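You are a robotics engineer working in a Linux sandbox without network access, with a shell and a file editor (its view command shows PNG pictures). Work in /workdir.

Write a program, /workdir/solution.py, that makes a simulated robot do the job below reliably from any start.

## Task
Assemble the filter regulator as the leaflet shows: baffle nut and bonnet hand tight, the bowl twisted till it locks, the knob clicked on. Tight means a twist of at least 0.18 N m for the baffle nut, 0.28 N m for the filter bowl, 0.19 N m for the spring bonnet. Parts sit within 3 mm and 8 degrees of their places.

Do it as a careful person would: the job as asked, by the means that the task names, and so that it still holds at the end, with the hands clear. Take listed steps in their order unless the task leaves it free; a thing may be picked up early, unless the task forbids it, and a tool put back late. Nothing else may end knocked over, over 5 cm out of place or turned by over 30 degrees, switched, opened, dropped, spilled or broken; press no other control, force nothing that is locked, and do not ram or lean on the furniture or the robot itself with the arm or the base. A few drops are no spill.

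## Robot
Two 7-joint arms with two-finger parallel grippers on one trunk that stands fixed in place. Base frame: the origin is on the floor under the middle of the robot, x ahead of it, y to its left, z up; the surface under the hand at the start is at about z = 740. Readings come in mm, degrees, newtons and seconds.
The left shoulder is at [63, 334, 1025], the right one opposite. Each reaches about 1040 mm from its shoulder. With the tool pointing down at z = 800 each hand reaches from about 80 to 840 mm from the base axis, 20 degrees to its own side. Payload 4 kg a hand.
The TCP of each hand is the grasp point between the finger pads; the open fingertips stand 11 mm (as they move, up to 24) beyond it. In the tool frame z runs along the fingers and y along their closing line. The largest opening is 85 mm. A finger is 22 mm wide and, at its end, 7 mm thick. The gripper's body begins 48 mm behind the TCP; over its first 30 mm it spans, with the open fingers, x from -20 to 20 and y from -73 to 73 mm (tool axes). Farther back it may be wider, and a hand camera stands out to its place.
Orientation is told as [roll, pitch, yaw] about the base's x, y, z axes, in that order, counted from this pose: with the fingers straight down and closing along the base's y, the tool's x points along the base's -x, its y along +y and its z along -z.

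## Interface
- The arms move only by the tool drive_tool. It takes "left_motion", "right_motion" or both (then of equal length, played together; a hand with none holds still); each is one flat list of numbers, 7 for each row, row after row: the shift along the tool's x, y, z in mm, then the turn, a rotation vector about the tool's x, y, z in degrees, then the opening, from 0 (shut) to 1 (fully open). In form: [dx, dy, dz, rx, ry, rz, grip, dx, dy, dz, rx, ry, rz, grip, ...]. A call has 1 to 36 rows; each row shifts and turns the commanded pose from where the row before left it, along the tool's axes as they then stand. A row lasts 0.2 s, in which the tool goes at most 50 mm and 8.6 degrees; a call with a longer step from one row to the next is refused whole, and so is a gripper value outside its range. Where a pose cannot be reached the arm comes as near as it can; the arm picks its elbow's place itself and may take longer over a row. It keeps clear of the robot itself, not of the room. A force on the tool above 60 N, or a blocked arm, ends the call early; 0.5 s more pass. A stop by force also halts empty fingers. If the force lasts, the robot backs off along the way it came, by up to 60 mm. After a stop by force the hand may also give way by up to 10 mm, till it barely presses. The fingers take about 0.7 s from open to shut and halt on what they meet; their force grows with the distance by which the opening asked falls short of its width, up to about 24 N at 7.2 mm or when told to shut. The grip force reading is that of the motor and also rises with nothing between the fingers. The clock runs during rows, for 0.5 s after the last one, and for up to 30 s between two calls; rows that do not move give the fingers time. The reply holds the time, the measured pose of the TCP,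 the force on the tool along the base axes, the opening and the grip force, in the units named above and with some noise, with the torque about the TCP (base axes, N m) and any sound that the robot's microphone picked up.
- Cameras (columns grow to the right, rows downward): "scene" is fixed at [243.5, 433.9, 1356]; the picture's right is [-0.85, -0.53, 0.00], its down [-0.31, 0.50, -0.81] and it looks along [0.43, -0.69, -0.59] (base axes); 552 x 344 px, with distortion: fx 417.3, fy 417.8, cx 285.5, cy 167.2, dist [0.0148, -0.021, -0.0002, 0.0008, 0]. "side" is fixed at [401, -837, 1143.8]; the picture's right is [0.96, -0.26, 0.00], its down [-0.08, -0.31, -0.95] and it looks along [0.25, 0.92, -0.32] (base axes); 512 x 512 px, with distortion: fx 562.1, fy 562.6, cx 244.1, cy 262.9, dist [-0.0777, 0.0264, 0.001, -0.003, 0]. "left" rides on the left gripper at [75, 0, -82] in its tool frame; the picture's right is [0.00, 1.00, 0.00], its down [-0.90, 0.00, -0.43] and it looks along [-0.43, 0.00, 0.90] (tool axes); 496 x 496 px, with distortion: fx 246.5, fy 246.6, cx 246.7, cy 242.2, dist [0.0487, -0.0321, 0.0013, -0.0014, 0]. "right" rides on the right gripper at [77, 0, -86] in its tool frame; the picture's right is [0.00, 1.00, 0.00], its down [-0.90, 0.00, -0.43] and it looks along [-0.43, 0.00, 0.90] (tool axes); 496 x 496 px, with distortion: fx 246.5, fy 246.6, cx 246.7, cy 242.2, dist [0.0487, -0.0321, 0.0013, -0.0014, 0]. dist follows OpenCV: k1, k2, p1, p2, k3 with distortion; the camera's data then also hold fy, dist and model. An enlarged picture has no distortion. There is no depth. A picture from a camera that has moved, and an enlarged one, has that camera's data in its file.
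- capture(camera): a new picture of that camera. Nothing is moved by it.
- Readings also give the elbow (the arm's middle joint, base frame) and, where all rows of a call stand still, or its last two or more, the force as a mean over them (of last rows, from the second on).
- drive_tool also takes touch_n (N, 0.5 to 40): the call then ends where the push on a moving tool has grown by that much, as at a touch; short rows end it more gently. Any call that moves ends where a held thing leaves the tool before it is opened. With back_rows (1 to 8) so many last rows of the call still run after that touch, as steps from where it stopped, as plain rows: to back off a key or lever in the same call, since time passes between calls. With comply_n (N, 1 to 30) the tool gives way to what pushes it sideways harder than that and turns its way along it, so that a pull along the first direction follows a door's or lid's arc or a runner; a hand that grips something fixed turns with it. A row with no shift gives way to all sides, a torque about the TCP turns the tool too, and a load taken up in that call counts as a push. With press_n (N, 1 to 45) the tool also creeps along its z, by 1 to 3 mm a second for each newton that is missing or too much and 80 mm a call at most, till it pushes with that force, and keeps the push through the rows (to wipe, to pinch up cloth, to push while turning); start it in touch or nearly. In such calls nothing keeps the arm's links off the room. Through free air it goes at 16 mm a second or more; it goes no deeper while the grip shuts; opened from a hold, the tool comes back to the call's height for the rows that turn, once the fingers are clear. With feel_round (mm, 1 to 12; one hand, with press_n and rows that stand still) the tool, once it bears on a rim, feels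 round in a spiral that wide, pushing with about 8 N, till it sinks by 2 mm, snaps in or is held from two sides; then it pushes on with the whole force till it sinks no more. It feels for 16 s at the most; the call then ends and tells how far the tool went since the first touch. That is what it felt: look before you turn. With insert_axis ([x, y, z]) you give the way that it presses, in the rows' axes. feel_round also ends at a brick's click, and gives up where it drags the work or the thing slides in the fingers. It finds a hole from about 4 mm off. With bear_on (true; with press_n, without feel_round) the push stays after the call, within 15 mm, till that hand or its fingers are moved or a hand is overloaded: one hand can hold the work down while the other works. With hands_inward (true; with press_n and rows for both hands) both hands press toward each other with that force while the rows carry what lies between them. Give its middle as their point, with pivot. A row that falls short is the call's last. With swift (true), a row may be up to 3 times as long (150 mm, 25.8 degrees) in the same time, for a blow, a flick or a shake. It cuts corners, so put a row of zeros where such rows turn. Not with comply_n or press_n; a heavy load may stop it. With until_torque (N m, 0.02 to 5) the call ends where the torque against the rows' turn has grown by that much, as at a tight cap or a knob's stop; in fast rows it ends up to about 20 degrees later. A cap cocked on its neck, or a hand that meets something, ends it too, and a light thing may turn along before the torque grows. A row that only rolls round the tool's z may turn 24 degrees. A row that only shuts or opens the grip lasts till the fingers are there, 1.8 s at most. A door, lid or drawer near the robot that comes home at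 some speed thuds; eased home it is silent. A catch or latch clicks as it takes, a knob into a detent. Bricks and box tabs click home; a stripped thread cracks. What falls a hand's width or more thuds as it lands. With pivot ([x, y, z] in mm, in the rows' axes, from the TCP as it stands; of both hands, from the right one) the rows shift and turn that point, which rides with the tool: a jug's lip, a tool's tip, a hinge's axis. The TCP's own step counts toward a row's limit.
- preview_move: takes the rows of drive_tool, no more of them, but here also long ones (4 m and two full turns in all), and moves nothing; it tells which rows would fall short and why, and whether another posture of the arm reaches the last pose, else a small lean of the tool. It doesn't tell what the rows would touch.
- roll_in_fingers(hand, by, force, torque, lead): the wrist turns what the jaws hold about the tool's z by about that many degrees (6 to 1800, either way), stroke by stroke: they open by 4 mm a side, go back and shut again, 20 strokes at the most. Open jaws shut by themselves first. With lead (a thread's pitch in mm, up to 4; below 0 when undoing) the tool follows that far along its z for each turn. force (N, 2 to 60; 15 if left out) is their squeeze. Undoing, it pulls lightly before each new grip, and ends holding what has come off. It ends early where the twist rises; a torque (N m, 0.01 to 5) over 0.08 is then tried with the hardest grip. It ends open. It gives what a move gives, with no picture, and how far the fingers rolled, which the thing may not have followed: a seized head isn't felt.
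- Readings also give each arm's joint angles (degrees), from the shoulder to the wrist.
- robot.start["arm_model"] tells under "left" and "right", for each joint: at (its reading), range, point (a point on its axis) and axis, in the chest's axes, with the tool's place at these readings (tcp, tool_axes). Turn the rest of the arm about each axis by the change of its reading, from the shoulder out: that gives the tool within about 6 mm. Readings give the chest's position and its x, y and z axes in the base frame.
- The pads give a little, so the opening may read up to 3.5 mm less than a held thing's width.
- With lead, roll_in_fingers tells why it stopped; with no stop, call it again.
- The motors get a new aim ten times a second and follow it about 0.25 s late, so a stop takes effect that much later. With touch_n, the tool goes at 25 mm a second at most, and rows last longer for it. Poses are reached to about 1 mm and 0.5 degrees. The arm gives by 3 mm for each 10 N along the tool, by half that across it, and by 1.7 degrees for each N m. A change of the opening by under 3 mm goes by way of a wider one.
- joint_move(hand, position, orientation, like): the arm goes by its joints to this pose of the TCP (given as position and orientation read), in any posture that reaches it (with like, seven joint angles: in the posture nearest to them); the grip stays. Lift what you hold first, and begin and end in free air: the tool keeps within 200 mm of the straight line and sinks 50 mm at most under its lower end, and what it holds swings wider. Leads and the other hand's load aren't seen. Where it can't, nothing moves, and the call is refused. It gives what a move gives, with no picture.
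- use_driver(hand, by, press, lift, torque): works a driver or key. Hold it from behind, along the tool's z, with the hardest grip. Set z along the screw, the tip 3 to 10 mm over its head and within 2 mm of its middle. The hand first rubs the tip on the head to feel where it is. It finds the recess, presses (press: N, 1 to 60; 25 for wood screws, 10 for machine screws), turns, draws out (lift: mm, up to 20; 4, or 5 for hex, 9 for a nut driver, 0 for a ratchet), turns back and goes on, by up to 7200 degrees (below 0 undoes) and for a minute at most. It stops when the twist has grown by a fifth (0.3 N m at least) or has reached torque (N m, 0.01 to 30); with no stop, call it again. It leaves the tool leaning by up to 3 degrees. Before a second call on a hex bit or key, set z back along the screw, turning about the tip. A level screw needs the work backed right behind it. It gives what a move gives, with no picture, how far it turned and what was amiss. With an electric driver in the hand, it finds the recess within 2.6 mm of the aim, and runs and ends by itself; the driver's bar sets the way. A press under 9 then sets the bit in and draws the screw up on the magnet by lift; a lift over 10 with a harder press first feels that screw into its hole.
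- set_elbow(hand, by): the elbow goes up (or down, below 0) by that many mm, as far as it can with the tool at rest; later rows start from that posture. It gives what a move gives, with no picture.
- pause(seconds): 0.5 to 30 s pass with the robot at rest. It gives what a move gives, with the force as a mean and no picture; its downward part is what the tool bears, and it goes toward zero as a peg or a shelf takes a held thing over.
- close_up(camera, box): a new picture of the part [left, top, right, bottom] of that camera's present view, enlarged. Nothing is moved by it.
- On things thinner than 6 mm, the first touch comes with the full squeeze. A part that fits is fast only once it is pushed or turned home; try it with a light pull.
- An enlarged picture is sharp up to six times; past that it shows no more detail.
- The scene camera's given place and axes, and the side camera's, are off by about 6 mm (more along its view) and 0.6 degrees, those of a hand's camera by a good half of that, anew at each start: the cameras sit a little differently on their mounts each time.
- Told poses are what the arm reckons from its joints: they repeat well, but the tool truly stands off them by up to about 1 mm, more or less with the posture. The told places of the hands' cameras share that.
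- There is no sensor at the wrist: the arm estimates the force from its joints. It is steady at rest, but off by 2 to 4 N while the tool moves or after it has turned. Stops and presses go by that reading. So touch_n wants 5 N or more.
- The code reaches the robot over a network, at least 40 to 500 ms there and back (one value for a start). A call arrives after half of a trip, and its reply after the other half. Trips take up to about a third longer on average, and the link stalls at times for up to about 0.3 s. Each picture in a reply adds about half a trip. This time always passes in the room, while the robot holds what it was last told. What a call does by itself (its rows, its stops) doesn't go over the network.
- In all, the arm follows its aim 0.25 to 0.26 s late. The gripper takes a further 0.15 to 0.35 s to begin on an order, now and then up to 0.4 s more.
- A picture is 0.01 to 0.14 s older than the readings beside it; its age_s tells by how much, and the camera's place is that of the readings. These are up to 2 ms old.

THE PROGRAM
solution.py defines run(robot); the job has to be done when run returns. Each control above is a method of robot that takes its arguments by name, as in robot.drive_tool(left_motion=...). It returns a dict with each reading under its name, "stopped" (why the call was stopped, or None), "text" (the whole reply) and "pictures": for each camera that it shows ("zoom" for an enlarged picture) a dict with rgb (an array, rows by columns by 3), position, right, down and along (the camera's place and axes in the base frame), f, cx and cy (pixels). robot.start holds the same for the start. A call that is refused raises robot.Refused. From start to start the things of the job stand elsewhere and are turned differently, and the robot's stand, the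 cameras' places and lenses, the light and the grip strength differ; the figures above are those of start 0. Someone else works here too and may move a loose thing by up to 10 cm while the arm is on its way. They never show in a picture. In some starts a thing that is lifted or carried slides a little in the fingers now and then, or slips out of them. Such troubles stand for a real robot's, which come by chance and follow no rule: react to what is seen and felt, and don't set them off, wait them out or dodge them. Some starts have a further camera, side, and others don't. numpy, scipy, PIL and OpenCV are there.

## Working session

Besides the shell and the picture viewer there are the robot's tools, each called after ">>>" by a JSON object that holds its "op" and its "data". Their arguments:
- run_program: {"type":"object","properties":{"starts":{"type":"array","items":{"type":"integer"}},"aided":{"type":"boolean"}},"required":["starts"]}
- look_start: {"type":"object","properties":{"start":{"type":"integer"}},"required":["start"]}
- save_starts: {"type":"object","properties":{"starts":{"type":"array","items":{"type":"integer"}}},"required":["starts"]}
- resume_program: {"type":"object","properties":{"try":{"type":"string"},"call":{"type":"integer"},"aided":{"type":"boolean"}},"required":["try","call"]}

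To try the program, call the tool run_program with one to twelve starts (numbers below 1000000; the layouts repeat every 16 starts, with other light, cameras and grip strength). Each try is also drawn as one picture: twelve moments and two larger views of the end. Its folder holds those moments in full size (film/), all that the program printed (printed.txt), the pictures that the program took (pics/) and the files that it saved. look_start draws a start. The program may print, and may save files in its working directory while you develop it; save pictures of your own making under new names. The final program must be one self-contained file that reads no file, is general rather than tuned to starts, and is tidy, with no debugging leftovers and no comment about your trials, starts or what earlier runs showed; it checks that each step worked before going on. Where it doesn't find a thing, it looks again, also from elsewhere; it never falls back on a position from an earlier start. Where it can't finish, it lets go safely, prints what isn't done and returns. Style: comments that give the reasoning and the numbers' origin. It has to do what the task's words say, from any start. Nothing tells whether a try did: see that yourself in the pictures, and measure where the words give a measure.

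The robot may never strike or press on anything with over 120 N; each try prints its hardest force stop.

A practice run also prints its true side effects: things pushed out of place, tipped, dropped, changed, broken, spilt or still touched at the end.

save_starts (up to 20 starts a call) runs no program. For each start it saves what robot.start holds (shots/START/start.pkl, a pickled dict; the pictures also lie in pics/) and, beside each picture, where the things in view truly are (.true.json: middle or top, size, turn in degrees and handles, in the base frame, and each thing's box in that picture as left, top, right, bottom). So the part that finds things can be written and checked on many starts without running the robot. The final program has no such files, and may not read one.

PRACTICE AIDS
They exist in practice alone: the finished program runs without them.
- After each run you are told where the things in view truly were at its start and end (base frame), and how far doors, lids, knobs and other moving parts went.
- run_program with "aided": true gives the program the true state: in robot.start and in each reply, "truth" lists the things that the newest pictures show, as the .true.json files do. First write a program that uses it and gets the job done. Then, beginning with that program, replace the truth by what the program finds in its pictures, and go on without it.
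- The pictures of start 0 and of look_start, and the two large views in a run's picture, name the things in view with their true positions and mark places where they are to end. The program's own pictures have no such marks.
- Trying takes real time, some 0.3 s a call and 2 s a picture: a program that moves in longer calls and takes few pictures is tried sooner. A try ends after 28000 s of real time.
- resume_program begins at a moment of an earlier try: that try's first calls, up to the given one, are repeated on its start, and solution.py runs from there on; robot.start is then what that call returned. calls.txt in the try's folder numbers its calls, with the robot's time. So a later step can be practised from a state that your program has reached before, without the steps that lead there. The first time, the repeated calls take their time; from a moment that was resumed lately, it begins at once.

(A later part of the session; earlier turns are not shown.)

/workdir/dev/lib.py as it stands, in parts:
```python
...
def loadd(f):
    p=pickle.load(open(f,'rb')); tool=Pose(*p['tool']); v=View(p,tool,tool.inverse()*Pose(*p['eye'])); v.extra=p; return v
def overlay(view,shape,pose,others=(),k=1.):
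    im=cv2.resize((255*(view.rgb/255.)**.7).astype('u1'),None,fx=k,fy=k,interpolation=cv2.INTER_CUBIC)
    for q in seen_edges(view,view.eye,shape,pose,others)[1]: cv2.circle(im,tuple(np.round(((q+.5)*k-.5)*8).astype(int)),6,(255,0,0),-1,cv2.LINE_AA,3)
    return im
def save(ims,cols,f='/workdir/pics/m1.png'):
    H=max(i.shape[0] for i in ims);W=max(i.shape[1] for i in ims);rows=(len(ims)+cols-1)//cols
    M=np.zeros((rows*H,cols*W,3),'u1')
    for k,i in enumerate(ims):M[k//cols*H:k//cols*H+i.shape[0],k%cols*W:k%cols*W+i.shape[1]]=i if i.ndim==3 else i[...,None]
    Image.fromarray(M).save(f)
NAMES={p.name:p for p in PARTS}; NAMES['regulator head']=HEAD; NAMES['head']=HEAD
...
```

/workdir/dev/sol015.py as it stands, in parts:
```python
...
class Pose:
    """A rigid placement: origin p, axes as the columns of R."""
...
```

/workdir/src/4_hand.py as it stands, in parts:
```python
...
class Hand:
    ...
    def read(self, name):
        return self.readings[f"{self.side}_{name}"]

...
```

View /workdir/pics/m1.png

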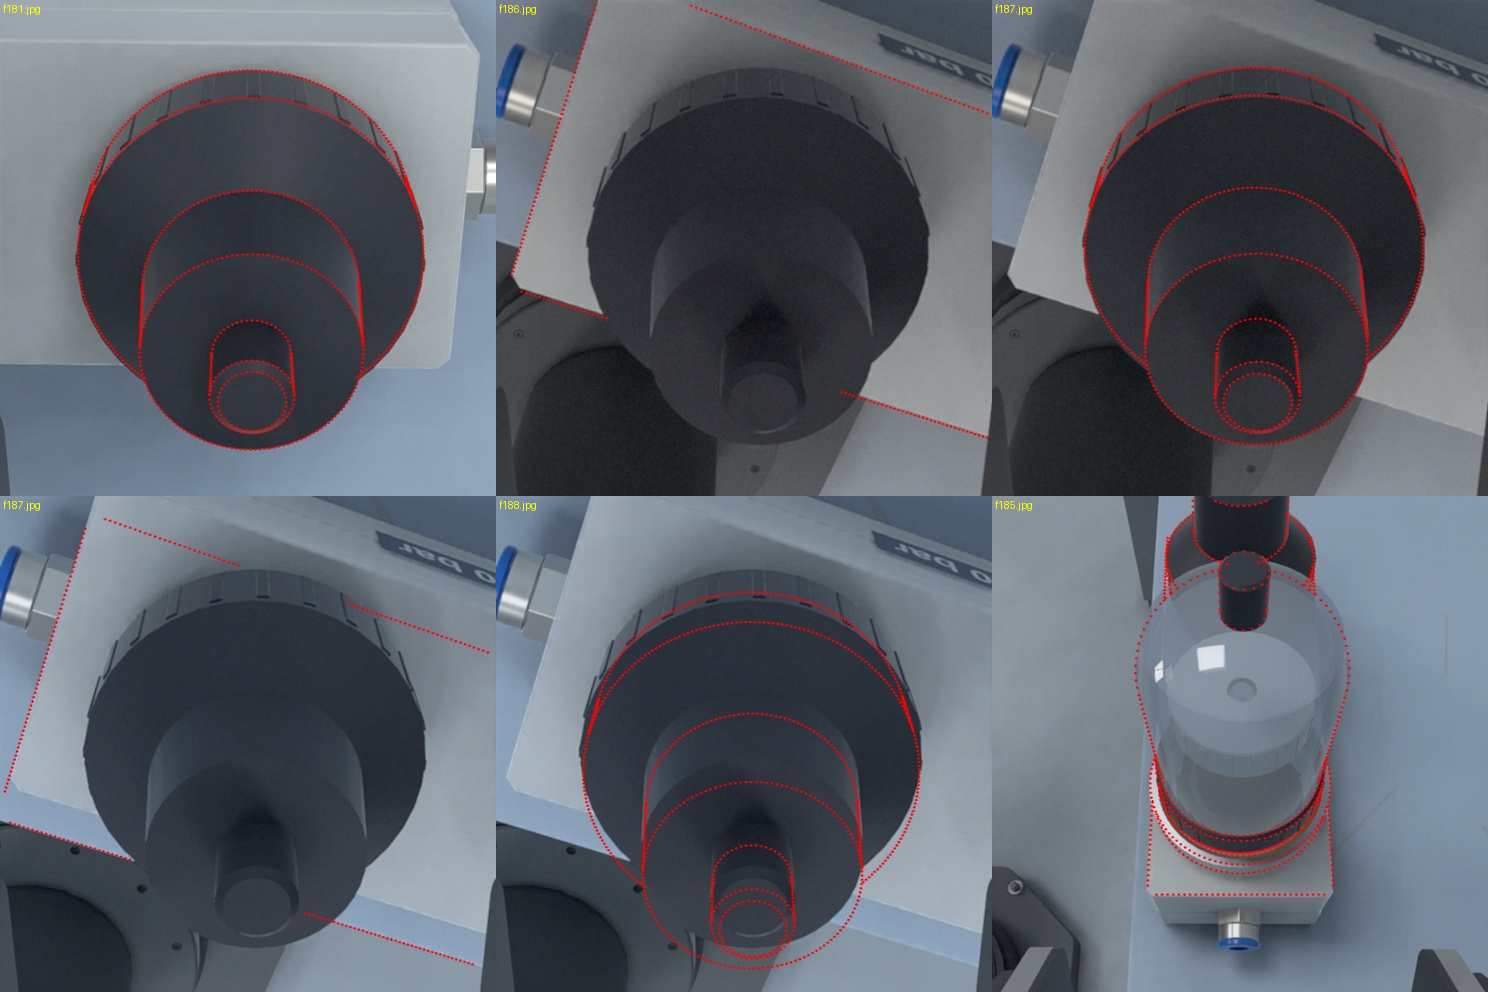

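```bash
cd /workdir; python3 dev/sm.py runs/020_start14 runs/020_start15 | cut -c1-420; sed -n 1,125p runs/020_start14/calls.log | grep '#' | grep -E 'head|MISH|level|STATE|site|fingers' | cut -c1-170 | head -60
```

```text
== runs/020_start14

28 !!  the head is not where it was
49 !!  the head is not where it was
70 !!  the head is not where it was
91 !!  the head is not where it was Lleft[-0.27,0.5,0.0]740.52 Lleft[-0.03,0.03,0.0]740.14 Lright[0.56,0.1,-0.0]739.07 Lright[-0.0,0.02,0.0]739.45
117 set on swirl ring left gap H[0.1,-0.1,0.0].77 FOOT 44.3 I[-0.01,0.43,37.15]
138 shift head left lean 0 gap
164 set on filter element left gap H[0.4,-0.1,0.0].69 H[-0.0,0.0,0.0].71 FOOT 45.02 I[-0.01,0.63,45.66]
198 set on baffle nut left gap H[0.2,0.0,0.0].67 FOOT 82.87 I[-0.0,0.05,83.02] I[0.06,-0.16,83.08] R840 R720 R424s .34 .13 .27 .23 .28 I[-0.16,0.01,77.06]
289 set on filter bowl left gap H[0.5,-0.0,0.0].55 H[0.0,0.1,0.0].47 FOOT 45.08 H[-0.0,0.0,0.0].47 FOOT 44.79 H[-0.0,-0.0,0.0].46 FOOT 44.79
331 !!  the filter bowl does not go on
349 set on filter bowl left gap H[0.5,0.4,0.0].49 H[-0.0,-0.1,0.0].47 FOOT 44.81 H[0.1,0.0,0.0].47 FOOT 37.01 I[-0.07,0.08,37.85] I[0.03,-0.07,37.83] 1.09 1.04 1.07 I[-0.12,-0.01,37.63]
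438 set on valve poppet right gap H[-0.4,-0.8,-0.0].34 H[-0.1,0.1,-0.0].35 FOOT 29.2 I[0.24,0.21,17.31]
469 set on diaphragm right gap H[0.1,-0.3,0.0].53 FOOT 35.78 I[0.24,0.21,35.83]
497 set on range spring right gap H[0.3,0.1,-0.0].38 FOOT 40.12 I[0.53,0.46,39.49]
524 set on spring bonnet right gap H[0.4,-0.4,0.0].49 H[0.0,0.0,0.0].43 FOOT 41.17 I[-0.0,0.08,41.04] I[-0.0,0.07,40.94] R706s .28 .13 .39 .43 I[0.0,-0.0,36.4]
604 set on setting knob right gap H[0.3,-0.1,0.0].67 FOOT 75.99 snap I[-0.0,0.04,76.1]
== runs/020_start15

2 shift head right lean 0 gap Lleft[-0.09,-0.21,-0.0]740.55 Lleft[-0.01,-0.03,-0.0]740.6 Lright[-0.24,0.05,-0.0]740.48 Lright[-0.02,0.01,-0.0]740.47
57 set on swirl ring right gap H[-0.3,-0.1,-0.0].71 FOOT 42.99 I[-0.0,0.25,35.94]
79 set on filter element left gap HSLID(0.37)[0.3,-0.1,-0.3].61 H[0.0,0.0,0.0].67 FOOT 44.11 I[0.0,0.43,43.85]
113 set on baffle nut left gap H[-0.3,0.0,-0.0].41 FOOT 82.8 I[-0.0,-0.08,82.71] I[-0.0,0.01,82.88] R870 R720 R398s .3 .3 .23 .16 .05 .22 .43 I[-0.01,0.0,76.6]
205 set on filter bowl left gap H[0.3,-0.0,0.0].59 H[-0.0,-0.0,0.0].52 FOOT 36.99 I[-0.0,-0.04,38.19] I[0.01,-0.01,38.28] .68 .56 .73 I[0.04,0.0,37.9]
287 set on valve poppet right gap H[0.2,-0.2,-0.0].41 H[-0.0,0.0,-0.0].45 FOOT 29.0 I[0.06,0.07,19.01]
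318 set on diaphragm right gap
334 !!  the diaphragm slipped out of the fingers I[-0.03,0.94,29.41]
346 !!  the diaphragm is not seated
350 set on diaphragm right gap H[0.2,-1.0,0.0].49 FOOT 43.6 HSLID(0.31)[-0.3,1.5,4.4].44 FOOT 44.01 H[-0.0,0.3,0.0].33 FOOT 41.31
387 !!  the diaphragm does not go on
403 set on diaphragm right gap H[-0.5,-0.6,-0.0].56 FOOT 43.8 H[0.1,0.7,0.0].44 FOOT 43.7 H[0.3,0.2,0.0].51 FOOT 43.91
440 !!  the diaphragm does not go on
456 set on diaphragm right gap H[-0.1,-0.2,0.0].57 FOOT 44.61 H[-0.1,0.3,0.0].59 FOOT 36.31 I[0.11,0.13,36.9]
491 set on range spring right gap H[-0.6,0.1,0.0].3 FOOT 40.41 I[0.43,0.52,41.0]
518 set on spring bonnet right gap HSLID(0.19)[-0.4,0.7,-6.3].54 H[0.1,0.0,0.0].48 FOOT 41.35 I[-0.0,0.14,41.02] I[-0.0,0.16,41.08] R710s .34 .33 .37 I[0.2,-0.06,36.56]
597 shift setting knob right lean 15 gap
615 set on setting knob right gap H[-0.4,-0.1,0.0].73 FOOT 76.4 snap I[-0.0,0.19,76.19]
   # STATE 0
   # fingers left [0.45, -1.59, 5.18] [0.01, 0.0, -0.34] 0.95
   # fingers right [0.73, -0.12, -2.18] [-0.01, -0.0, 0.52] 0.83
   # fit 1 head [679.3, 14.1, -0.0] d [-0.7, 0.6, -0.0] yaw 89.0 q 0.33 | true-fit [0.7, 4.9, 0.0] -91.0
   # fit 2 head [679.3, 14.2, -0.0] d [-0.7, 0.7, -0.0] yaw -91.1 q 0.45 | true-fit [0.7, 4.8, 0.0] -91.0
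   # site [679.29, 14.2, 740.0] -91.09 []
   # fit 16 head [681.5, 18.4, 0.9] d [2.2, 4.2, 0.9] yaw -91.1 q 0.34 | true-fit [-1.5, 0.6, -0.9] -91.0
   # fit 17 head [682.2, 19.1, -2.3] d [2.9, 4.9, -2.3] yaw -91.2 q 0.32 | true-fit [-2.2, -0.1, 2.3] -91.0
   # MISHAP the head is not where it was
   # STATE 31
   # fit 27 head [679.3, 14.2, -0.0] d [0.8, 0.7, -0.0] yaw 89.1 q 0.3 | true-fit [0.7, 4.8, 0.0] -91.0
   # fit 28 head [679.3, 14.2, -0.0] d [0.8, 0.7, -0.0] yaw -90.9 q 0.48 | true-fit [0.7, 4.8, 0.0] -91.0
   # site [679.34, 14.24, 740.0] -90.92 []
   # fit 29 head [684.1, 18.9, -4.3] d [4.8, 4.6, -4.3] yaw -91.2 q 0.35 | true-fit [-4.1, 0.1, 4.3] -91.0
   # fit 30 head [682.5, 18.9, -2.9] d [3.1, 4.6, -2.9] yaw -90.8 q 0.32 | true-fit [-2.5, 0.1, 2.9] -91.0
   # MISHAP the head is not where it was
   # STATE 52
   # fit 40 head [679.4, 14.1, -0.0] d [-0.6, 0.6, -0.0] yaw 89.1 q 0.36 | true-fit [0.6, 4.9, 0.0] -91.0
   # fit 41 head [679.4, 14.9, -0.0] d [-0.6, 1.4, -0.0] yaw -90.9 q 0.48 | true-fit [0.6, 4.1, 0.0] -91.0
   # site [679.38, 14.94, 739.99] -90.89 []
   # fit 42 head [681.3, 18.5, 0.9] d [1.9, 3.6, 0.9] yaw -91.1 q 0.35 | true-fit [-1.3, 0.5, -0.9] -91.0
   # fit 43 head [680.9, 20.2, 0.3] d [1.5, 5.2, 0.3] yaw -91.1 q 0.66 | true-fit [-0.9, -1.2, -0.3] -91.0
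   # MISHAP the head is not where it was
   # STATE 73
   # fit 53 head [679.3, 14.1, -0.0] d [-0.7, 0.6, -0.0] yaw 89.1 q 0.32 | true-fit [0.7, 4.9, 0.0] -91.0
   # fit 54 head [679.3, 14.2, -0.0] d [-0.7, 0.7, -0.0] yaw -91.0 q 0.47 | true-fit [0.7, 4.8, 0.0] -91.0
   # site [679.33, 14.2, 740.0] -90.97 []
   # fit 55 head [684.1, 18.8, -5.1] d [4.7, 4.6, -5.1] yaw -91.1 q 0.36 | true-fit [-4.1, 0.2, 5.1] -91.0
   # fit 56 head [682.1, 18.6, -2.8] d [2.8, 4.4, -2.8] yaw -91.1 q 0.31 | true-fit [-2.1, 0.4, 2.8] -91.0
   # MISHAP the head is not where it was
   # STATE 94
   # fit 66 head [679.2, 14.5, 0.0] d [-0.8, -0.5, 0.0] yaw 89.0 q 0.31 | true-fit [0.8, 4.5, -0.0] -91.0
   # fit 67 head [679.2, 15.3, -0.0] d [-0.8, 0.3, -0.0] yaw -91.0 q 0.44 | true-fit [0.8, 3.7, 0.0] -91.0
   # site [679.24, 15.32, 739.99] -90.99 []
   # fit 68 head [681.6, 20.5, 0.5] d [2.3, 5.2, 0.5] yaw -91.1 q 0.73 | true-fit [-1.6, -1.5, -0.5] -91.0
   # fit 69 head [680.6, 20.0, 0.5] d [1.4, 4.7, 0.5] yaw -91.1 q 0.68 | true-fit [-0.6, -1.0, -0.5] -91.0
   # level left [-0.27, 0.5, 0.0] 740.52
   # fit 70 head [679.9, 19.5, -0.1] d [-0.7, -0.5, -0.6] yaw -91.0 q 0.72 | true-fit [0.1, -0.5, 0.1] -91.0
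   # fit 71 head [679.8, 19.5, 0.1] d [-0.8, -0.5, -0.4] yaw -91.0 q 0.68 | true-fit [0.2, -0.5, -0.1] -91.0
   # level left [-0.03, 0.03, 0.0] 740.14
```

```bash
cd /workdir; grep -n -B14 "slipped" runs/020_start16/calls.log | cut -c1-260 | head -24;  grep -n -B14 "slipped" runs/020_start15/calls.log | cut -c1-260 | head -24
```

```text
412-   # fit 132 spring bonnet [712.7, -335.1, 0.0] d [-0.2, 0.4, 0.0] q 0.57 | true-fit [0.3, 1.1, -0.0]
413-   # fit 133 setting knob [587.6, -251.6, 0.0] d [-0.1, 0.4, 0.0] q 0.78 | true-fit [1.4, 0.6, -0.0]
414-   # fit 134 valve poppet [642.2, -79.8, 0.0] d [-0.0, 0.4, 0.0] q 0.43 | true-fit [1.8, 0.8, -0.0]
415-   # site [658.43, 31.1, 740.12] -100.19 []
416-   # set on valve poppet right gap 8.0
417-331 686.0  left: 11 [441.0 420.8 1020.9] yaw 0.0 j 175 F [3.7 -2.4 -0.9] T 0.09 w 85.0 
418-332 689.8  right: 10 [642.0 -79.2 899.1] yaw -60.1 j 75 F [-1.1 0.5 -0.5] T 0.09 w 18.3 
419-333 694.9  right: 22 touch_n: 14 [642.1 -80.0 796.3] yaw -60.0 j 72 F [-0.1 0.3 1.6] T 0.15 w 18.3 
420-   # fit 135 valve poppet [642.9, -79.2, 0.0] d [0.7, 0.7, -0.0] q 0.63 | true-fit [1.1, 0.2, -0.0]
421-335 696.4  right: 2 [643.1 -79.4 796.5] yaw -60.0 j 72 F [-0.3 0.5 1.4] T 0.03 w 18.3 
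422-336 698.4  right: 6 touch_n: 8 [643.0 -79.1 772.9] yaw -60.0 j 70 F [0.4 -0.4 -0.5] T 0.07 w 18.3 
423-337 699.8  right: 2 [642.9 -79.0 772.9] yaw -60.0 j 70 F [0.3 -0.2 -0.3] T 0.0 w 5.9 g 21 
424-338 701.1  right: 3 [642.7 -78.5 785.3] yaw -60.0 j 70 F [0.5 0.5 -1.6] T 0.03 w 5.9 g 22 
425-339 703.2  right: 10 [646.9 -42.3 833.7] yaw -54.8 j 78 F [-0.9 1.2 -1.3] T 0.02 w 0.0 g 18 stopped: stopped in row 7 (right hand): the held thing left the tool; the commanded pose is now the measured one
426:   # MISHAP the valve poppet slipped out of the fingers
415-   # fit 133 range spring [651.4, -7.6, 0.0] d [-0.2, 0.1, 0.0] q 0.58 | true-fit [0.6, 0.6, -0.0]
416-   # fit 134 spring bonnet [720.3, -304.7, -0.0] d [-0.2, 0.1, -0.0] q 0.56 | true-fit [-0.3, 0.7, 0.0]
417-   # fit 135 setting knob [786.0, -88.2, -0.0] d [-0.3, 0.0, -0.0] q 0.57 | true-fit [0.0, 0.2, 0.0]
418-   # site [548.33, -81.06, 740.08] -90.14 []
419-   # set on diaphragm right gap 8.0
420-326 790.8  left: 11 [440.2 420.5 1020.7] yaw 0.0 j 169 F [-4.2 -1.5 0.5] T 0.07 w 85.2 
421-327 794.0  right: 6 [595.3 -226.0 900.2] yaw -0.1 j 133 F [0.8 -1.7 1.1] T 0.04 w 22.4 
422-328 799.4  right: 22 touch_n: 14 [595.5 -225.5 797.3] yaw -0.1 j 129 F [-1.1 1.0 1.3] T -0.04 w 22.4 
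423-   # fit 136 diaphragm [596.3, -224.8, -0.0] d [0.5, 0.8, 0.0] q 0.79 | true-fit [-0.3, -0.2, 0.0]
424-330 801.6  right: 2 [595.8 -224.8 797.5] yaw -0.1 j 129 F [-0.9 1.1 1.3] T -0.1 w 22.4 
425-331 803.8  right: 6 touch_n: 8 [596.2 -224.8 774.1] yaw -0.1 j 128 F [0.6 -0.8 -1.1] T 0.13 w 22.4 
426-332 805.6  right: 2 [596.3 -224.8 774.6] yaw -0.1 j 128 F [0.5 -1.1 -0.5] T 0.09 w 10.8 g 43 
427-333 807.2  right: 3 [595.8 -224.7 785.9] yaw -0.1 j 128 F [0.8 0.0 -2.0] T 0.01 w 10.8 g 43 
428-334 809.8  right: 12 [566.8 -160.4 835.4] yaw -23.8 j 101 F [-1.0 1.2 -1.1] T 0.03 w 0.0 g 35 stopped: stopped in row 9 (right hand): the held thing left the tool; the commanded pose is now the measured one
429:   # MISHAP the diaphragm slipped out of the fingers
```

```bash
cd /workdir; awk '/^35[0-9] /{p=1} /^49[0-9] /{p=0} p' runs/020_start15/calls.log | grep -E 'diaphragm|head|error|foot|TOUCH' | cut -c1-170 | head -90
```

```text
   # fit 143 head [548.5, -81.0, 0.1] d [-0.2, -0.6, -0.0] yaw -90.1 q 0.65 | true-fit [0.5, 1.0, -0.1] -90.0
   # fit 147 diaphragm [591.4, -215.0, -0.0] d [-0.1, 1.0, -0.0] q 0.88 | true-fit [-0.4, 1.0, 0.0]
   # set on diaphragm right gap 8.0
   # fit 148 diaphragm [590.4, -213.4, -0.0] d [-1.0, 1.6, -0.0] q 0.77 | true-fit [0.6, -0.6, 0.0]
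   # fit 149 diaphragm [548.0, -121.0, 56.6] d [0.2, -1.0, 0.0] q 0.49 | true-fit [1.0, -1.0, 0.4]
   # fit 150 diaphragm [547.9, -120.7, 57.2] d [0.1, -0.7, 2.5] q 0.51 | true-fit [1.1, -1.3, -0.2]
   # fit 151 head [547.8, -78.9, 0.1] d [-0.8, 2.2, 0.0] yaw -90.1 q 0.86 | true-fit [1.2, -1.1, -0.1] -90.0
   # error [-1.39, 2.87, -5.21]
   # error [0.1, 0.93, -2.01]
   # error [-0.2, 0.77, -1.21]
   # error [-0.2, -0.13, -8.11]
371 879.7  right: 4 touch_n: 6 [548.5 -118.4 817.4] yaw -80.2 j 44 F [0.4 -0.1 0.6] T 0.0 w 10.8 g 43 stopped: TOUCH row 4
   # error [-0.84, 0.28, -7.91]
372 881.8  right: 9 touch_n: 6 [548.7 -119.0 817.0] yaw -80.2 j 44 F [-0.5 -0.8 0.0] T -0.03 w 10.8 g 43 stopped: TOUCH row 6
   # foot at 43.6 
   # error [-1.05, 0.94, 9.49]
   # fit 152 diaphragm [547.7, -118.6, 53.0] d [-0.3, -0.2, -0.0] tilt [-1.2, -0.5] q 0.31 | true-fit [1.3, -0.4, -2.0] TILT 6
   # fit 153 diaphragm [547.7, -117.0, 55.4] d [-0.3, 1.5, 4.4] tilt [0.5, -1.9] q 0.44 | true-fit [1.3, -2.0, -4.4] TILT 6
   # fit 154 head [547.8, -78.9, 0.1] d [0.0, -0.0, -0.0] yaw -90.1 q 0.86 | true-fit [1.2, -1.1, -0.1] -90.0
   # error [-0.81, -1.09, -4.54]
   # error [-0.01, -0.59, -0.94]
   # error [0.39, 0.41, -1.64]
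   # error [0.09, -0.79, -8.54]
378 890.8  right: 4 touch_n: 6 [548.7 -119.6 815.9] yaw -80.2 j 45 F [-1.2 -1.2 -0.4] T -0.01 w 10.8 g 43 stopped: TOUCH row 4
   # error [-0.67, 0.07, -8.84]
379 893.0  right: 10 touch_n: 6 [548.9 -120.4 815.0] yaw -80.2 j 45 F [0.2 -0.2 -0.1] T -0.02 w 10.8 g 43 stopped: TOUCH row 6
   # foot at 44.01 
   # error [-0.92, 0.86, 9.07]
   # fit 155 diaphragm [547.9, -118.1, 52.4] d [-0.0, 0.3, 0.0] tilt [0.9, -5.2] q 0.33 | true-fit [1.1, -1.9, -6.4] TILT 12
   # fit 156 diaphragm [548.0, -117.4, 54.9] d [0.1, 1.1, 4.5] tilt [-0.5, -2.3] q 0.3 | true-fit [1.0, -2.6, -8.9] TILT 12
   # fit 157 head [548.0, -78.9, 0.0] d [0.2, -0.1, -0.0] yaw -90.1 q 0.88 | true-fit [1.0, -1.1, -0.0] -90.0
   # error [-0.78, -0.21, -1.77]
   # error [0.02, -0.41, -1.77]
   # error [0.32, 0.39, -1.27]
   # error [-0.09, -0.81, -8.07]
385 902.0  right: 4 touch_n: 6 [549.0 -120.6 814.4] yaw -80.2 j 45 F [0.0 -1.1 -1.2] T 0.12 w 10.8 g 43 stopped: TOUCH row 4
   # error [-0.8, 0.65, -7.37]
386 904.4  right: 9 touch_n: 6 [549.0 -120.5 812.3] yaw -80.2 j 45 F [0.0 -0.8 0.6] T 0.01 w 10.8 g 43 stopped: TOUCH row 7
   # foot at 41.31 
   # error [-0.79, 0.54, 11.73]
   # MISHAP the diaphragm does not go on
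   # fit 158 head [548.3, -81.0, 0.0] d [0.3, -2.1, -0.0] yaw -90.1 q 0.66 | true-fit [0.7, 1.0, -0.0] -90.0
399 931.0  right: 8 touch_n: 6 [640.6 -169.9 776.4] yaw 0.0 j 131 F [-2.1 -0.4 1.1] T -0.28 w 10.8 g 43 stopped: TOUCH row 6
   # fit 162 head [548.3, -80.8, 0.0] d [0.0, 0.2, -0.0] yaw -90.1 q 0.65 | true-fit [0.7, 0.8, -0.0] -90.0
   # fit 163 diaphragm [641.0, -170.5, -0.0] d [1.6, -0.6, -0.0] q 0.79 | true-fit [0.0, 0.5, 0.0]
   # set on diaphragm right gap 8.0
   # fit 167 diaphragm [640.7, -168.4, -0.0] d [-0.3, 2.1, 0.0] q 0.77 | true-fit [0.3, -1.6, 0.0]
   # fit 168 diaphragm [547.0, -120.0, 55.8] d [-0.5, -0.6, -0.0] q 0.56 | true-fit [1.0, -1.0, 0.2]
   # fit 169 diaphragm [547.0, -120.0, 55.7] d [-0.6, -0.7, 1.9] q 0.55 | true-fit [1.0, -1.0, 0.3]
   # fit 170 head [548.3, -78.5, 0.1] d [-0.1, 2.3, 0.0] yaw -90.1 q 0.87 | true-fit [0.7, -1.5, -0.1] -90.0
   # error [0.44, 2.53, -4.55]
   # error [-0.03, 1.18, -1.95]
   # error [0.67, 0.08, -1.55]
   # error [0.27, 0.08, -8.15]
424 979.9  right: 4 touch_n: 6 [549.5 -118.4 818.8] yaw -120.3 j 9 F [-0.2 -0.6 -0.2] T -0.02 w 10.8 g 43 stopped: TOUCH row 4
   # error [-0.64, 0.88, -8.55]
425 982.0  right: 10 touch_n: 6 [549.5 -118.5 818.0] yaw -120.3 j 9 F [-0.6 -0.5 0.3] T 0.04 w 10.8 g 43 stopped: TOUCH row 6
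   # foot at 43.8 
   # error [-0.63, 0.98, 9.25]
   # fit 171 diaphragm [548.3, -116.5, 53.3] d [0.1, 0.7, 0.0] tilt [-0.9, -3.6] q 0.44 | true-fit [0.7, -1.5, -1.3] TILT 5
   # fit 172 diaphragm [548.5, -116.3, 54.4] d [0.4, 0.9, 3.1] tilt [-0.4, -2.3] q 0.5 | true-fit [0.5, -1.7, -2.4] TILT 5
   # fit 173 head [548.3, -78.2, 0.1] d [0.1, 0.3, 0.0] yaw -90.1 q 0.82 | true-fit [0.7, -1.8, -0.1] -90.0
   # error [-0.84, -0.37, -2.43]
   # error [-0.21, 0.88, -1.23]
   # error [-0.51, -0.41, -1.73]
   # error [0.56, 0.53, -7.73]
431 991.0  right: 4 touch_n: 6 [549.3 -118.9 818.1] yaw -120.3 j 9 F [0.5 -0.2 1.1] T -0.03 w 10.8 g 43 stopped: TOUCH row 4
   # error [-0.52, 0.99, -7.83]
432 992.9  right: 9 touch_n: 6 [549.6 -118.9 817.9] yaw -120.3 j 9 F [-0.2 -0.9 0.8] T 0.05 w 10.8 g 42 stopped: TOUCH row 5
   # foot at 43.7 
   # error [-0.81, 0.99, 9.37]
   # fit 174 diaphragm [548.4, -117.5, 52.7] d [0.3, 0.2, 0.0] tilt [-2.1, -4.8] q 0.51 | true-fit [0.6, -1.5, -1.7] TILT 5
   # fit 175 diaphragm [548.5, -117.2, 53.3] d [0.4, 0.5, 2.6] tilt [-2.0, -5.4] q 0.53 | true-fit [0.5, -1.8, -2.3] TILT 5
   # fit 176 head [548.4, -78.3, 0.1] d [0.1, -0.1, 0.0] yaw -90.1 q 0.82 | true-fit [0.6, -1.7, -0.1] -90.0
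   # error [-0.9, 0.3, -1.92]
   # error [0.03, 0.05, -1.92]
   # error [0.03, 0.15, -1.42]
   # error [-0.11, -0.2, -8.32]
438 1002.0  right: 4 touch_n: 6 [549.5 -118.1 818.3] yaw -120.3 j 9 F [-0.1 -0.6 -0.1] T 0.16 w 10.8 g 42 stopped: TOUCH row 4
   # error [-0.88, -0.15, -8.02]
439 1004.0  right: 10 touch_n: 6 [549.7 -118.2 818.1] yaw -120.3 j 9 F [-0.2 -0.4 0.7] T -0.07 w 10.8 g 43 stopped: TOUCH row 5
   # foot at 43.91 
   # error [-1.07, -0.05, 9.18]
   # MISHAP the diaphragm does not go on
   # fit 177 head [548.4, -81.0, 0.1] d [-0.0, -2.8, -0.0] yaw -90.1 q 0.64 | true-fit [0.6, 1.0, -0.1] -90.0
452 1031.5  right: 8 touch_n: 6 [640.6 -169.9 776.1] yaw 0.2 j 131 F [-0.5 -0.7 1.0] T -0.06 w 10.8 g 43 stopped: TOUCH row 8
   # fit 181 head [548.4, -80.7, 0.1] d [0.1, 0.3, -0.0] yaw -90.1 q 0.64 | true-fit [0.6, 0.7, -0.1] -90.0
   # fit 182 diaphragm [641.0, -170.5, -0.0] d [0.4, -0.3, -0.0] q 0.8 | true-fit [0.0, 0.5, 0.0]
   # set on diaphragm right gap 8.0
   # fit 186 diaphragm [641.1, -170.0, 0.0] d [0.2, 0.5, 0.0] q 0.8 | true-fit [-0.1, -0.0, -0.0]
```

```bash
cd /workdir; awk '/^29[0-9] /{p=1} /^39[0-9] /{p=0} p' runs/020_start14/calls.log | grep -E 'bowl|head|foot|TOUCH' | cut -c1-170 | head -70
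```

```text
   # fit 147 filter bowl [647.3, 173.1, -0.0] d [0.7, 0.1, -0.0] q 0.48 | true-fit [-0.3, -0.1, 0.0]
   # fit 148 filter bowl [678.1, 51.2, 96.5] d [0.5, -0.0, 0.0] q 0.55 | true-fit [-1.1, -0.2, -0.5]
   # fit 149 filter bowl [678.1, 51.0, 97.2] d [0.5, -0.1, 2.7] q 0.57 | true-fit [-1.1, -0.0, -1.2]
   # fit 150 head [670.6, 11.3, -0.0] d [0.2, -0.1, 0.0] yaw -99.8 q 0.7 | true-fit [0.4, -0.3, 0.0] -100.0
   # fit 151 filter bowl [677.7, 50.8, 52.4] d [0.0, 0.1, 0.0] q 0.47 | true-fit [-0.7, -0.8, -0.4]
   # fit 152 filter bowl [677.7, 50.6, 53.1] d [0.0, -0.1, 2.7] q 0.52 | true-fit [-0.7, -0.6, -1.1]
   # fit 153 head [670.9, 11.4, 0.0] d [0.2, 0.1, 0.0] yaw -99.8 q 0.76 | true-fit [0.1, -0.4, -0.0] -100.0
315 693.1  left: 10 touch_n: 6 [677.4 50.2 835.6] yaw -0.3 j 148 F [-1.3 -0.2 1.7] T -0.02 w 45.5 g 44 stopped: TOUCH row 5
316 695.3  left: 10 touch_n: 6 [677.5 50.0 835.6] yaw -0.3 j 148 F [-0.2 -1.9 0.2] T 0.04 w 45.5 g 43 stopped: TOUCH row 7
   # foot at 45.08 
   # fit 154 filter bowl [677.5, 50.5, 51.4] d [-0.0, 0.0, 0.0] q 0.47 | true-fit [-0.5, -0.5, 0.6]
   # fit 155 filter bowl [677.5, 50.4, 52.1] d [-0.0, -0.1, 2.7] q 0.51 | true-fit [-0.5, -0.4, -0.1]
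   # fit 156 head [670.4, 11.3, 0.0] d [-0.4, -0.0, -0.0] yaw -99.8 q 0.76 | true-fit [0.6, -0.3, -0.0] -100.0
322 703.7  left: 10 touch_n: 6 [677.3 50.1 835.3] yaw -0.3 j 148 F [-1.9 -0.3 2.3] T -0.03 w 45.5 g 44 stopped: TOUCH row 4
323 706.0  left: 9 touch_n: 6 [677.2 49.9 835.3] yaw -0.3 j 148 F [0.1 0.6 0.0] T 0.22 w 45.5 g 43 stopped: TOUCH row 7
   # foot at 44.79 
   # fit 157 filter bowl [677.2, 50.6, 51.2] d [-0.0, -0.0, 0.0] q 0.46 | true-fit [-0.2, -0.6, -0.2]
   # fit 158 filter bowl [677.3, 50.5, 51.9] d [0.0, -0.2, 2.7] q 0.52 | true-fit [-0.3, -0.5, -0.9]
   # fit 159 head [670.5, 11.3, 0.0] d [0.1, -0.0, -0.0] yaw -99.8 q 0.78 | true-fit [0.5, -0.3, -0.0] -100.0
329 714.8  left: 10 touch_n: 6 [677.2 49.8 835.4] yaw -0.3 j 148 F [-1.2 -0.7 -0.1] T 0.03 w 45.5 g 43 stopped: TOUCH row 6
330 717.1  left: 9 touch_n: 6 [676.9 49.8 835.3] yaw -0.3 j 148 F [0.2 0.3 0.3] T -0.04 w 45.5 g 43 stopped: TOUCH row 7
   # foot at 44.79 
   # MISHAP the filter bowl does not go on
   # fit 160 head [670.5, 11.3, 0.0] d [-0.0, -0.0, 0.0] yaw -99.8 q 0.72 | true-fit [0.5, -0.3, -0.0] -100.0
   # fit 166 head [670.4, 11.3, 0.0] d [-0.1, 0.0, 0.0] yaw -99.8 q 0.73 | true-fit [0.6, -0.3, -0.0] -100.0
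   # fit 167 filter bowl [629.1, 170.1, -0.0] d [-1.3, -0.1, -0.0] q 0.57 | true-fit [0.9, -0.1, 0.0]
   # set on filter bowl left gap 8.0
   # fit 173 filter bowl [630.2, 170.0, -0.0] d [1.1, -0.1, -0.0] q 0.51 | true-fit [-0.2, -0.0, 0.0]
   # fit 174 filter bowl [678.0, 50.7, 96.9] d [0.5, 0.4, 0.0] q 0.49 | true-fit [-1.0, -0.7, 0.1]
   # fit 175 filter bowl [678.1, 50.7, 97.7] d [0.5, 0.4, 2.8] q 0.56 | true-fit [-1.1, -0.7, -0.7]
   # fit 176 head [671.1, 10.4, 0.0] d [0.7, -0.9, 0.0] yaw -99.8 q 0.69 | true-fit [-0.1, 0.6, -0.0] -100.0
   # fit 177 filter bowl [678.7, 49.2, 50.7] d [-0.0, -0.1, 0.0] q 0.47 | true-fit [-0.7, -0.2, 0.3]
   # fit 178 filter bowl [678.8, 49.4, 51.6] d [0.0, 0.1, 2.8] q 0.53 | true-fit [-0.8, -0.4, -0.6]
   # fit 179 head [671.3, 10.3, 0.0] d [0.2, -0.1, 0.0] yaw -99.8 q 0.75 | true-fit [-0.3, 0.7, -0.0] -100.0
375 792.9  left: 9 touch_n: 6 [677.9 49.6 835.4] yaw 39.9 j 111 F [0.9 0.3 1.3] T 0.01 w 45.5 g 44 stopped: TOUCH row 5
376 795.1  left: 9 touch_n: 6 [678.0 49.5 835.4] yaw 39.9 j 111 F [-0.5 0.8 0.0] T 0.0 w 45.5 g 44 stopped: TOUCH row 6
   # foot at 44.81 
   # fit 180 filter bowl [678.6, 49.0, 51.0] d [0.1, 0.0, 0.0] q 0.47 | true-fit [-0.6, 0.0, -0.0]
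   # fit 181 filter bowl [678.6, 49.1, 51.8] d [0.1, 0.2, 2.8] q 0.52 | true-fit [-0.6, -0.1, -0.8]
   # fit 182 head [671.2, 10.4, 0.0] d [-0.0, 0.1, 0.0] yaw -99.8 q 0.75 | true-fit [-0.2, 0.6, -0.0] -100.0
382 804.8  left: 10 touch_n: 6 [677.3 50.3 827.6] yaw 39.9 j 110 F [-1.5 -0.9 0.9] T 0.01 w 45.5 g 44 stopped: TOUCH row 10
   # foot at 37.01 
   # fit 183 head [670.5, 9.8, 0.0] d [-0.7, -0.6, -0.0] yaw -99.8 q 0.55 | true-fit [-0.5, 0.2, -0.0] -100.0
   # fit 184 filter bowl [678.0, 49.9, 36.0] d [0.6, 0.7, 0.0] q 0.46 | true-fit [-1.0, 0.1, 1.0]
   # fit 185 filter bowl [677.8, 49.7, 37.0] d [0.5, 0.5, -0.0] q 0.45 | true-fit [-0.8, 0.3, 0.0]
   # fit 186 head [670.2, 10.6, 0.0] d [-0.3, 0.8, 0.0] yaw -99.7 q 0.63 | true-fit [-0.2, -0.6, -0.0] -100.0
```

```bash
cd /workdir; cat > dev/t1.py <<'E'
exec(open('/workdir/dev/lib.py').read())
ims=[]
for d,k in (('020_start14',154),('020_start14',156),('020_start15',168),('020_start15',170)):
    v=loadd(f'runs/{d}/f{k:03d}.pkl'); part=NAMES[v.extra['part']]; pose=Pose(*v.extra['pose'])
    ims.append(overlay(v,part.shape,pose,k=1.6))
save(ims,2)
E
python3 dev/t1.py
cat > dev/t2.py <<'E'
import re,glob,numpy as np,collections
np.set_printoptions(precision=2,suppress=True,linewidth=170)
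R=collections.defaultdict(list)
for d in sorted(glob.glob('runs/019*')+glob.glob('runs/020*')):
    L=open(d+'/calls.log').read().split('\n'); part=None; seq=[]; pos=None
    for l in L:
        if '# set on' in l: part=' '.join(l.split()[3:-3])
        m=re.match(r'\d+ [\d.]+ .*?\[(.*?)\] yaw',l)
        if m:
            p=np.array(m[1].split(),float)
            if seq and seq[-1][1] is None: seq[-1][1]=p; seq[-1][2]='TOUCH' in l
            pos=p
        if '# error' in l: seq.append([np.array(eval(l.split('error')[1]))+pos,None,0])
        if '# foot at' in l:
            R[part].append((d[-7:],[ (np.round((p-g)[:2],1).tolist(),'T'*t) for g,p,t in seq[-5:]],l.split()[3])); seq=[]
for k in ('filter bowl','diaphragm','range spring'):
    print(k)
    for r in R[k]: print('  ',r[0],' '.join(f'{a}{t}'.replace(' ','') for a,t in r[1]),r[2])
E
python3 dev/t2.py
```

```text
filter bowl
   _start1 [0.3,-0.4] [0.1,-0.3] [0.2,-0.1] [-0.3,-0.3] [-0.1,0.3]T 37.95
   _start2 [0.1,0.4] [0.1,0.3] [-0.4,-0.6] [-0.0,-0.8]T [-0.0,-0.9]T 45.72
   _start2 [0.4,-0.4] [-0.9,-0.7] [0.3,0.1] [0.1,0.0] [0.2,0.3]T 37.72
   _start5 [-0.0,-0.3] [0.3,-0.0] [0.2,-0.0] [0.3,-0.0] [0.2,0.4]T 37.48
   start10 [-0.8,-0.3] [0.6,-0.4] [-0.5,-0.1] [0.3,0.6] [0.6,0.5] 37.01
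   start11 [0.0,-0.5] [0.6,0.4] [-0.7,0.2] [0.0,-0.1] [0.3,-0.3] 37.39
   start12 [-0.1,-0.1] [0.3,-0.4] [-0.1,-0.3] [0.2,0.1] [0.3,0.2]T 37.1
   start13 [-0.2,-0.6] [0.2,0.7] [0.4,-0.2] [-0.0,-0.2]T [-0.1,-0.2] 38.52
   start14 [-0.3,-0.4] [0.6,0.4] [-0.3,-0.5] [-0.2,-0.3]T [-0.0,-0.5]T 45.08
   start14 [-0.0,0.4] [-0.1,0.2] [0.2,0.1] [0.1,-0.3]T [0.1,-0.5]T 44.79
   start14 [-0.3,-0.2] [0.7,0.6] [-0.7,-0.6] [-0.1,-0.6]T [-0.3,-0.6]T 44.79
   start14 [0.3,0.0] [0.1,0.1] [0.0,0.1] [0.2,0.0]T [0.3,-0.2]T 44.81
   start14 [0.1,-0.4] [-0.6,0.5] [0.4,-0.4] [-0.0,0.4] [-0.2,0.6]T 37.01
   start15 [0.3,0.4] [-0.1,0.6] [-0.2,-0.5] [0.2,0.3] [0.5,-0.0] 36.99
   start16 [-0.0,0.4] [-0.1,0.7] [0.2,-0.6] [-0.2,0.7] [0.2,0.4]T 37.47
   _start4 [-0.3,0.5] [0.3,-0.6] [-0.5,0.0] [-0.2,-0.1] [0.6,0.4]T 37.0
   _start6 [-0.1,-0.4] [-0.3,0.2] [-0.2,0.1] [0.4,-0.2] [0.6,0.4] 37.28
   _start7 [-0.2,-0.1] [0.5,-0.5] [-0.4,0.4] [0.5,-0.2] [0.2,0.3] 36.8
   _start8 [-0.1,0.6] [-0.0,-0.3] [-0.2,-0.1] [-0.0,0.9] [-0.1,0.6]T 36.88
   _start9 [0.5,-0.1] [0.0,0.1] [0.0,0.0] [-0.2,0.0] [0.5,0.0] 37.41
diaphragm
   _start1 [0.6,-0.2] [-0.5,0.5] [0.3,0.2] [0.1,-0.1] [0.3,0.1]T 36.37
   _start2 [0.7,-0.2] [-0.9,-0.1] [0.4,0.4] [-0.1,0.3] [0.2,0.6] 36.15
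   _start5 [-0.0,-0.5] [0.0,0.7] [0.3,-0.5] [-0.5,0.0] [-0.4,0.1] 36.6
   start10 [0.8,0.1] [-0.0,0.1] [0.0,0.4] [-0.4,-0.3] [-0.4,-0.3]T 35.97
   start11 [-0.8,-0.3] [0.1,0.4] [0.2,0.3] [0.2,0.2]T [-0.0,0.4]T 44.26
   start11 [0.7,-0.4] [0.1,-0.1] [-0.8,0.5] [0.1,0.2] [-0.1,0.2] 36.06
   start12 [-0.5,-0.2] [0.7,-0.6] [-0.5,0.3] [-0.3,0.5] [-0.0,0.5]T 36.12
   start13 [0.2,-0.6] [0.3,-0.5] [-0.2,0.7] [0.5,0.3]T [0.6,0.2] 36.34
   start14 [-0.1,-0.2] [-0.1,-0.2] [0.4,0.6] [0.1,0.3] [0.4,0.5] 35.78
   start15 [-0.1,-0.9] [0.2,-0.8] [0.2,0.1] [0.9,-0.3]T [1.0,-0.9]T 43.6
   start15 [0.0,0.6] [-0.4,-0.4] [-0.1,0.8] [0.7,-0.0]T [0.9,-0.9]T 44.01
   start15 [-0.0,0.4] [-0.3,-0.4] [0.1,0.8] [0.8,-0.6]T [0.8,-0.6]T 41.31
   start15 [0.1,-1.1] [-0.7,-0.1] [-0.3,-0.1] [0.6,-0.9]T [0.6,-1.0]T 43.8
   start15 [0.2,-0.8] [0.5,0.4] [-0.6,-0.6] [0.5,-0.9]T [0.8,-1.0]T 43.7
   start15 [0.0,0.0] [-0.0,-0.2] [0.1,0.2] [0.9,0.2]T [1.1,0.0]T 43.91
   start15 [0.4,-0.8] [-0.5,-0.4] [0.9,0.2] [0.6,0.2]T [0.6,0.0]T 44.61
   start15 [-0.1,-0.4] [0.0,1.0] [-0.2,-0.3] [0.4,-0.4] [0.6,-0.3] 36.31
   _start4 [0.5,-0.4] [0.0,-0.6] [-0.2,0.9] [0.5,0.1]T [0.7,0.2]T 44.41
   _start4 [0.8,0.0] [-0.0,0.4] [0.1,-0.2] [0.3,-0.3] [0.1,-0.0] 36.61
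   _start6 [-0.2,0.2] [0.0,0.6] [0.5,-0.7] [-0.7,-0.3] [-0.6,-0.1] 35.68
   _start7 [0.3,0.6] [-0.4,-0.4] [-0.2,-0.6] [0.4,-0.2] [0.2,0.4]T 35.9
   _start8 [0.4,-0.9] [0.0,0.4] [0.2,0.2] [-0.2,-0.4] [-0.1,-0.4] 35.91
   _start9 [0.1,0.3] [-0.2,0.5] [-0.4,-0.3] [-0.4,0.1] [0.0,0.2] 36.02
range spring
   _start1 [0.4,-0.3] [0.4,0.4] [0.2,-0.4] [-0.1,-0.4] [0.2,0.0] 39.56
   _start2 [0.2,-0.0] [0.1,-0.1] [-0.3,-0.3] [-0.1,-0.2]T [-0.0,-0.2] 40.73
   _start5 [-0.4,-0.1] [-0.3,0.1] [0.3,0.1] [0.3,-0.1]T [0.5,0.0] 40.81
   start10 [0.1,0.1] [0.1,0.1] [0.4,-0.0] [0.1,0.0] [0.4,0.3] 38.72
   start11 [-0.2,0.4] [0.4,-0.3] [-0.4,0.4] [0.2,0.1] [0.5,-0.3] 40.01
   start12 [0.2,-0.4] [0.2,-0.5] [-0.1,-0.2] [-0.3,-0.1] [-0.4,0.3]T 40.01
   start13 [0.3,0.5] [0.3,-0.0] [-0.1,0.2] [0.3,-0.2] [0.0,-0.2] 40.42
   start14 [-0.0,-0.2] [-0.1,-0.3] [-0.3,-0.3] [0.2,0.8] [0.4,0.8]T 40.12
   start15 [-0.1,-0.0] [-0.1,-0.1] [0.3,0.8] [0.4,-0.0] [0.6,-0.1]T 40.41
   _start4 [0.7,0.9] [0.3,-0.1] [-0.4,0.1] [-0.5,-0.0] [0.0,-0.3] 40.21
   _start6 [-0.2,-0.1] [0.0,0.2] [0.0,0.0] [0.2,0.2] [-0.3,0.4]T 39.81
   _start7 [0.5,-0.3] [-0.0,0.2] [-0.3,-0.0] [0.0,0.1] [0.0,-0.1]T 40.21
   _start8 [0.1,0.1] [-0.1,-0.1] [-0.1,0.0] [0.4,0.1] [0.4,0.3] 40.02
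   _start9 [0.1,0.5] [-0.4,-0.6] [0.3,0.6] [0.4,-0.3] [0.7,-0.5] 40.21
```

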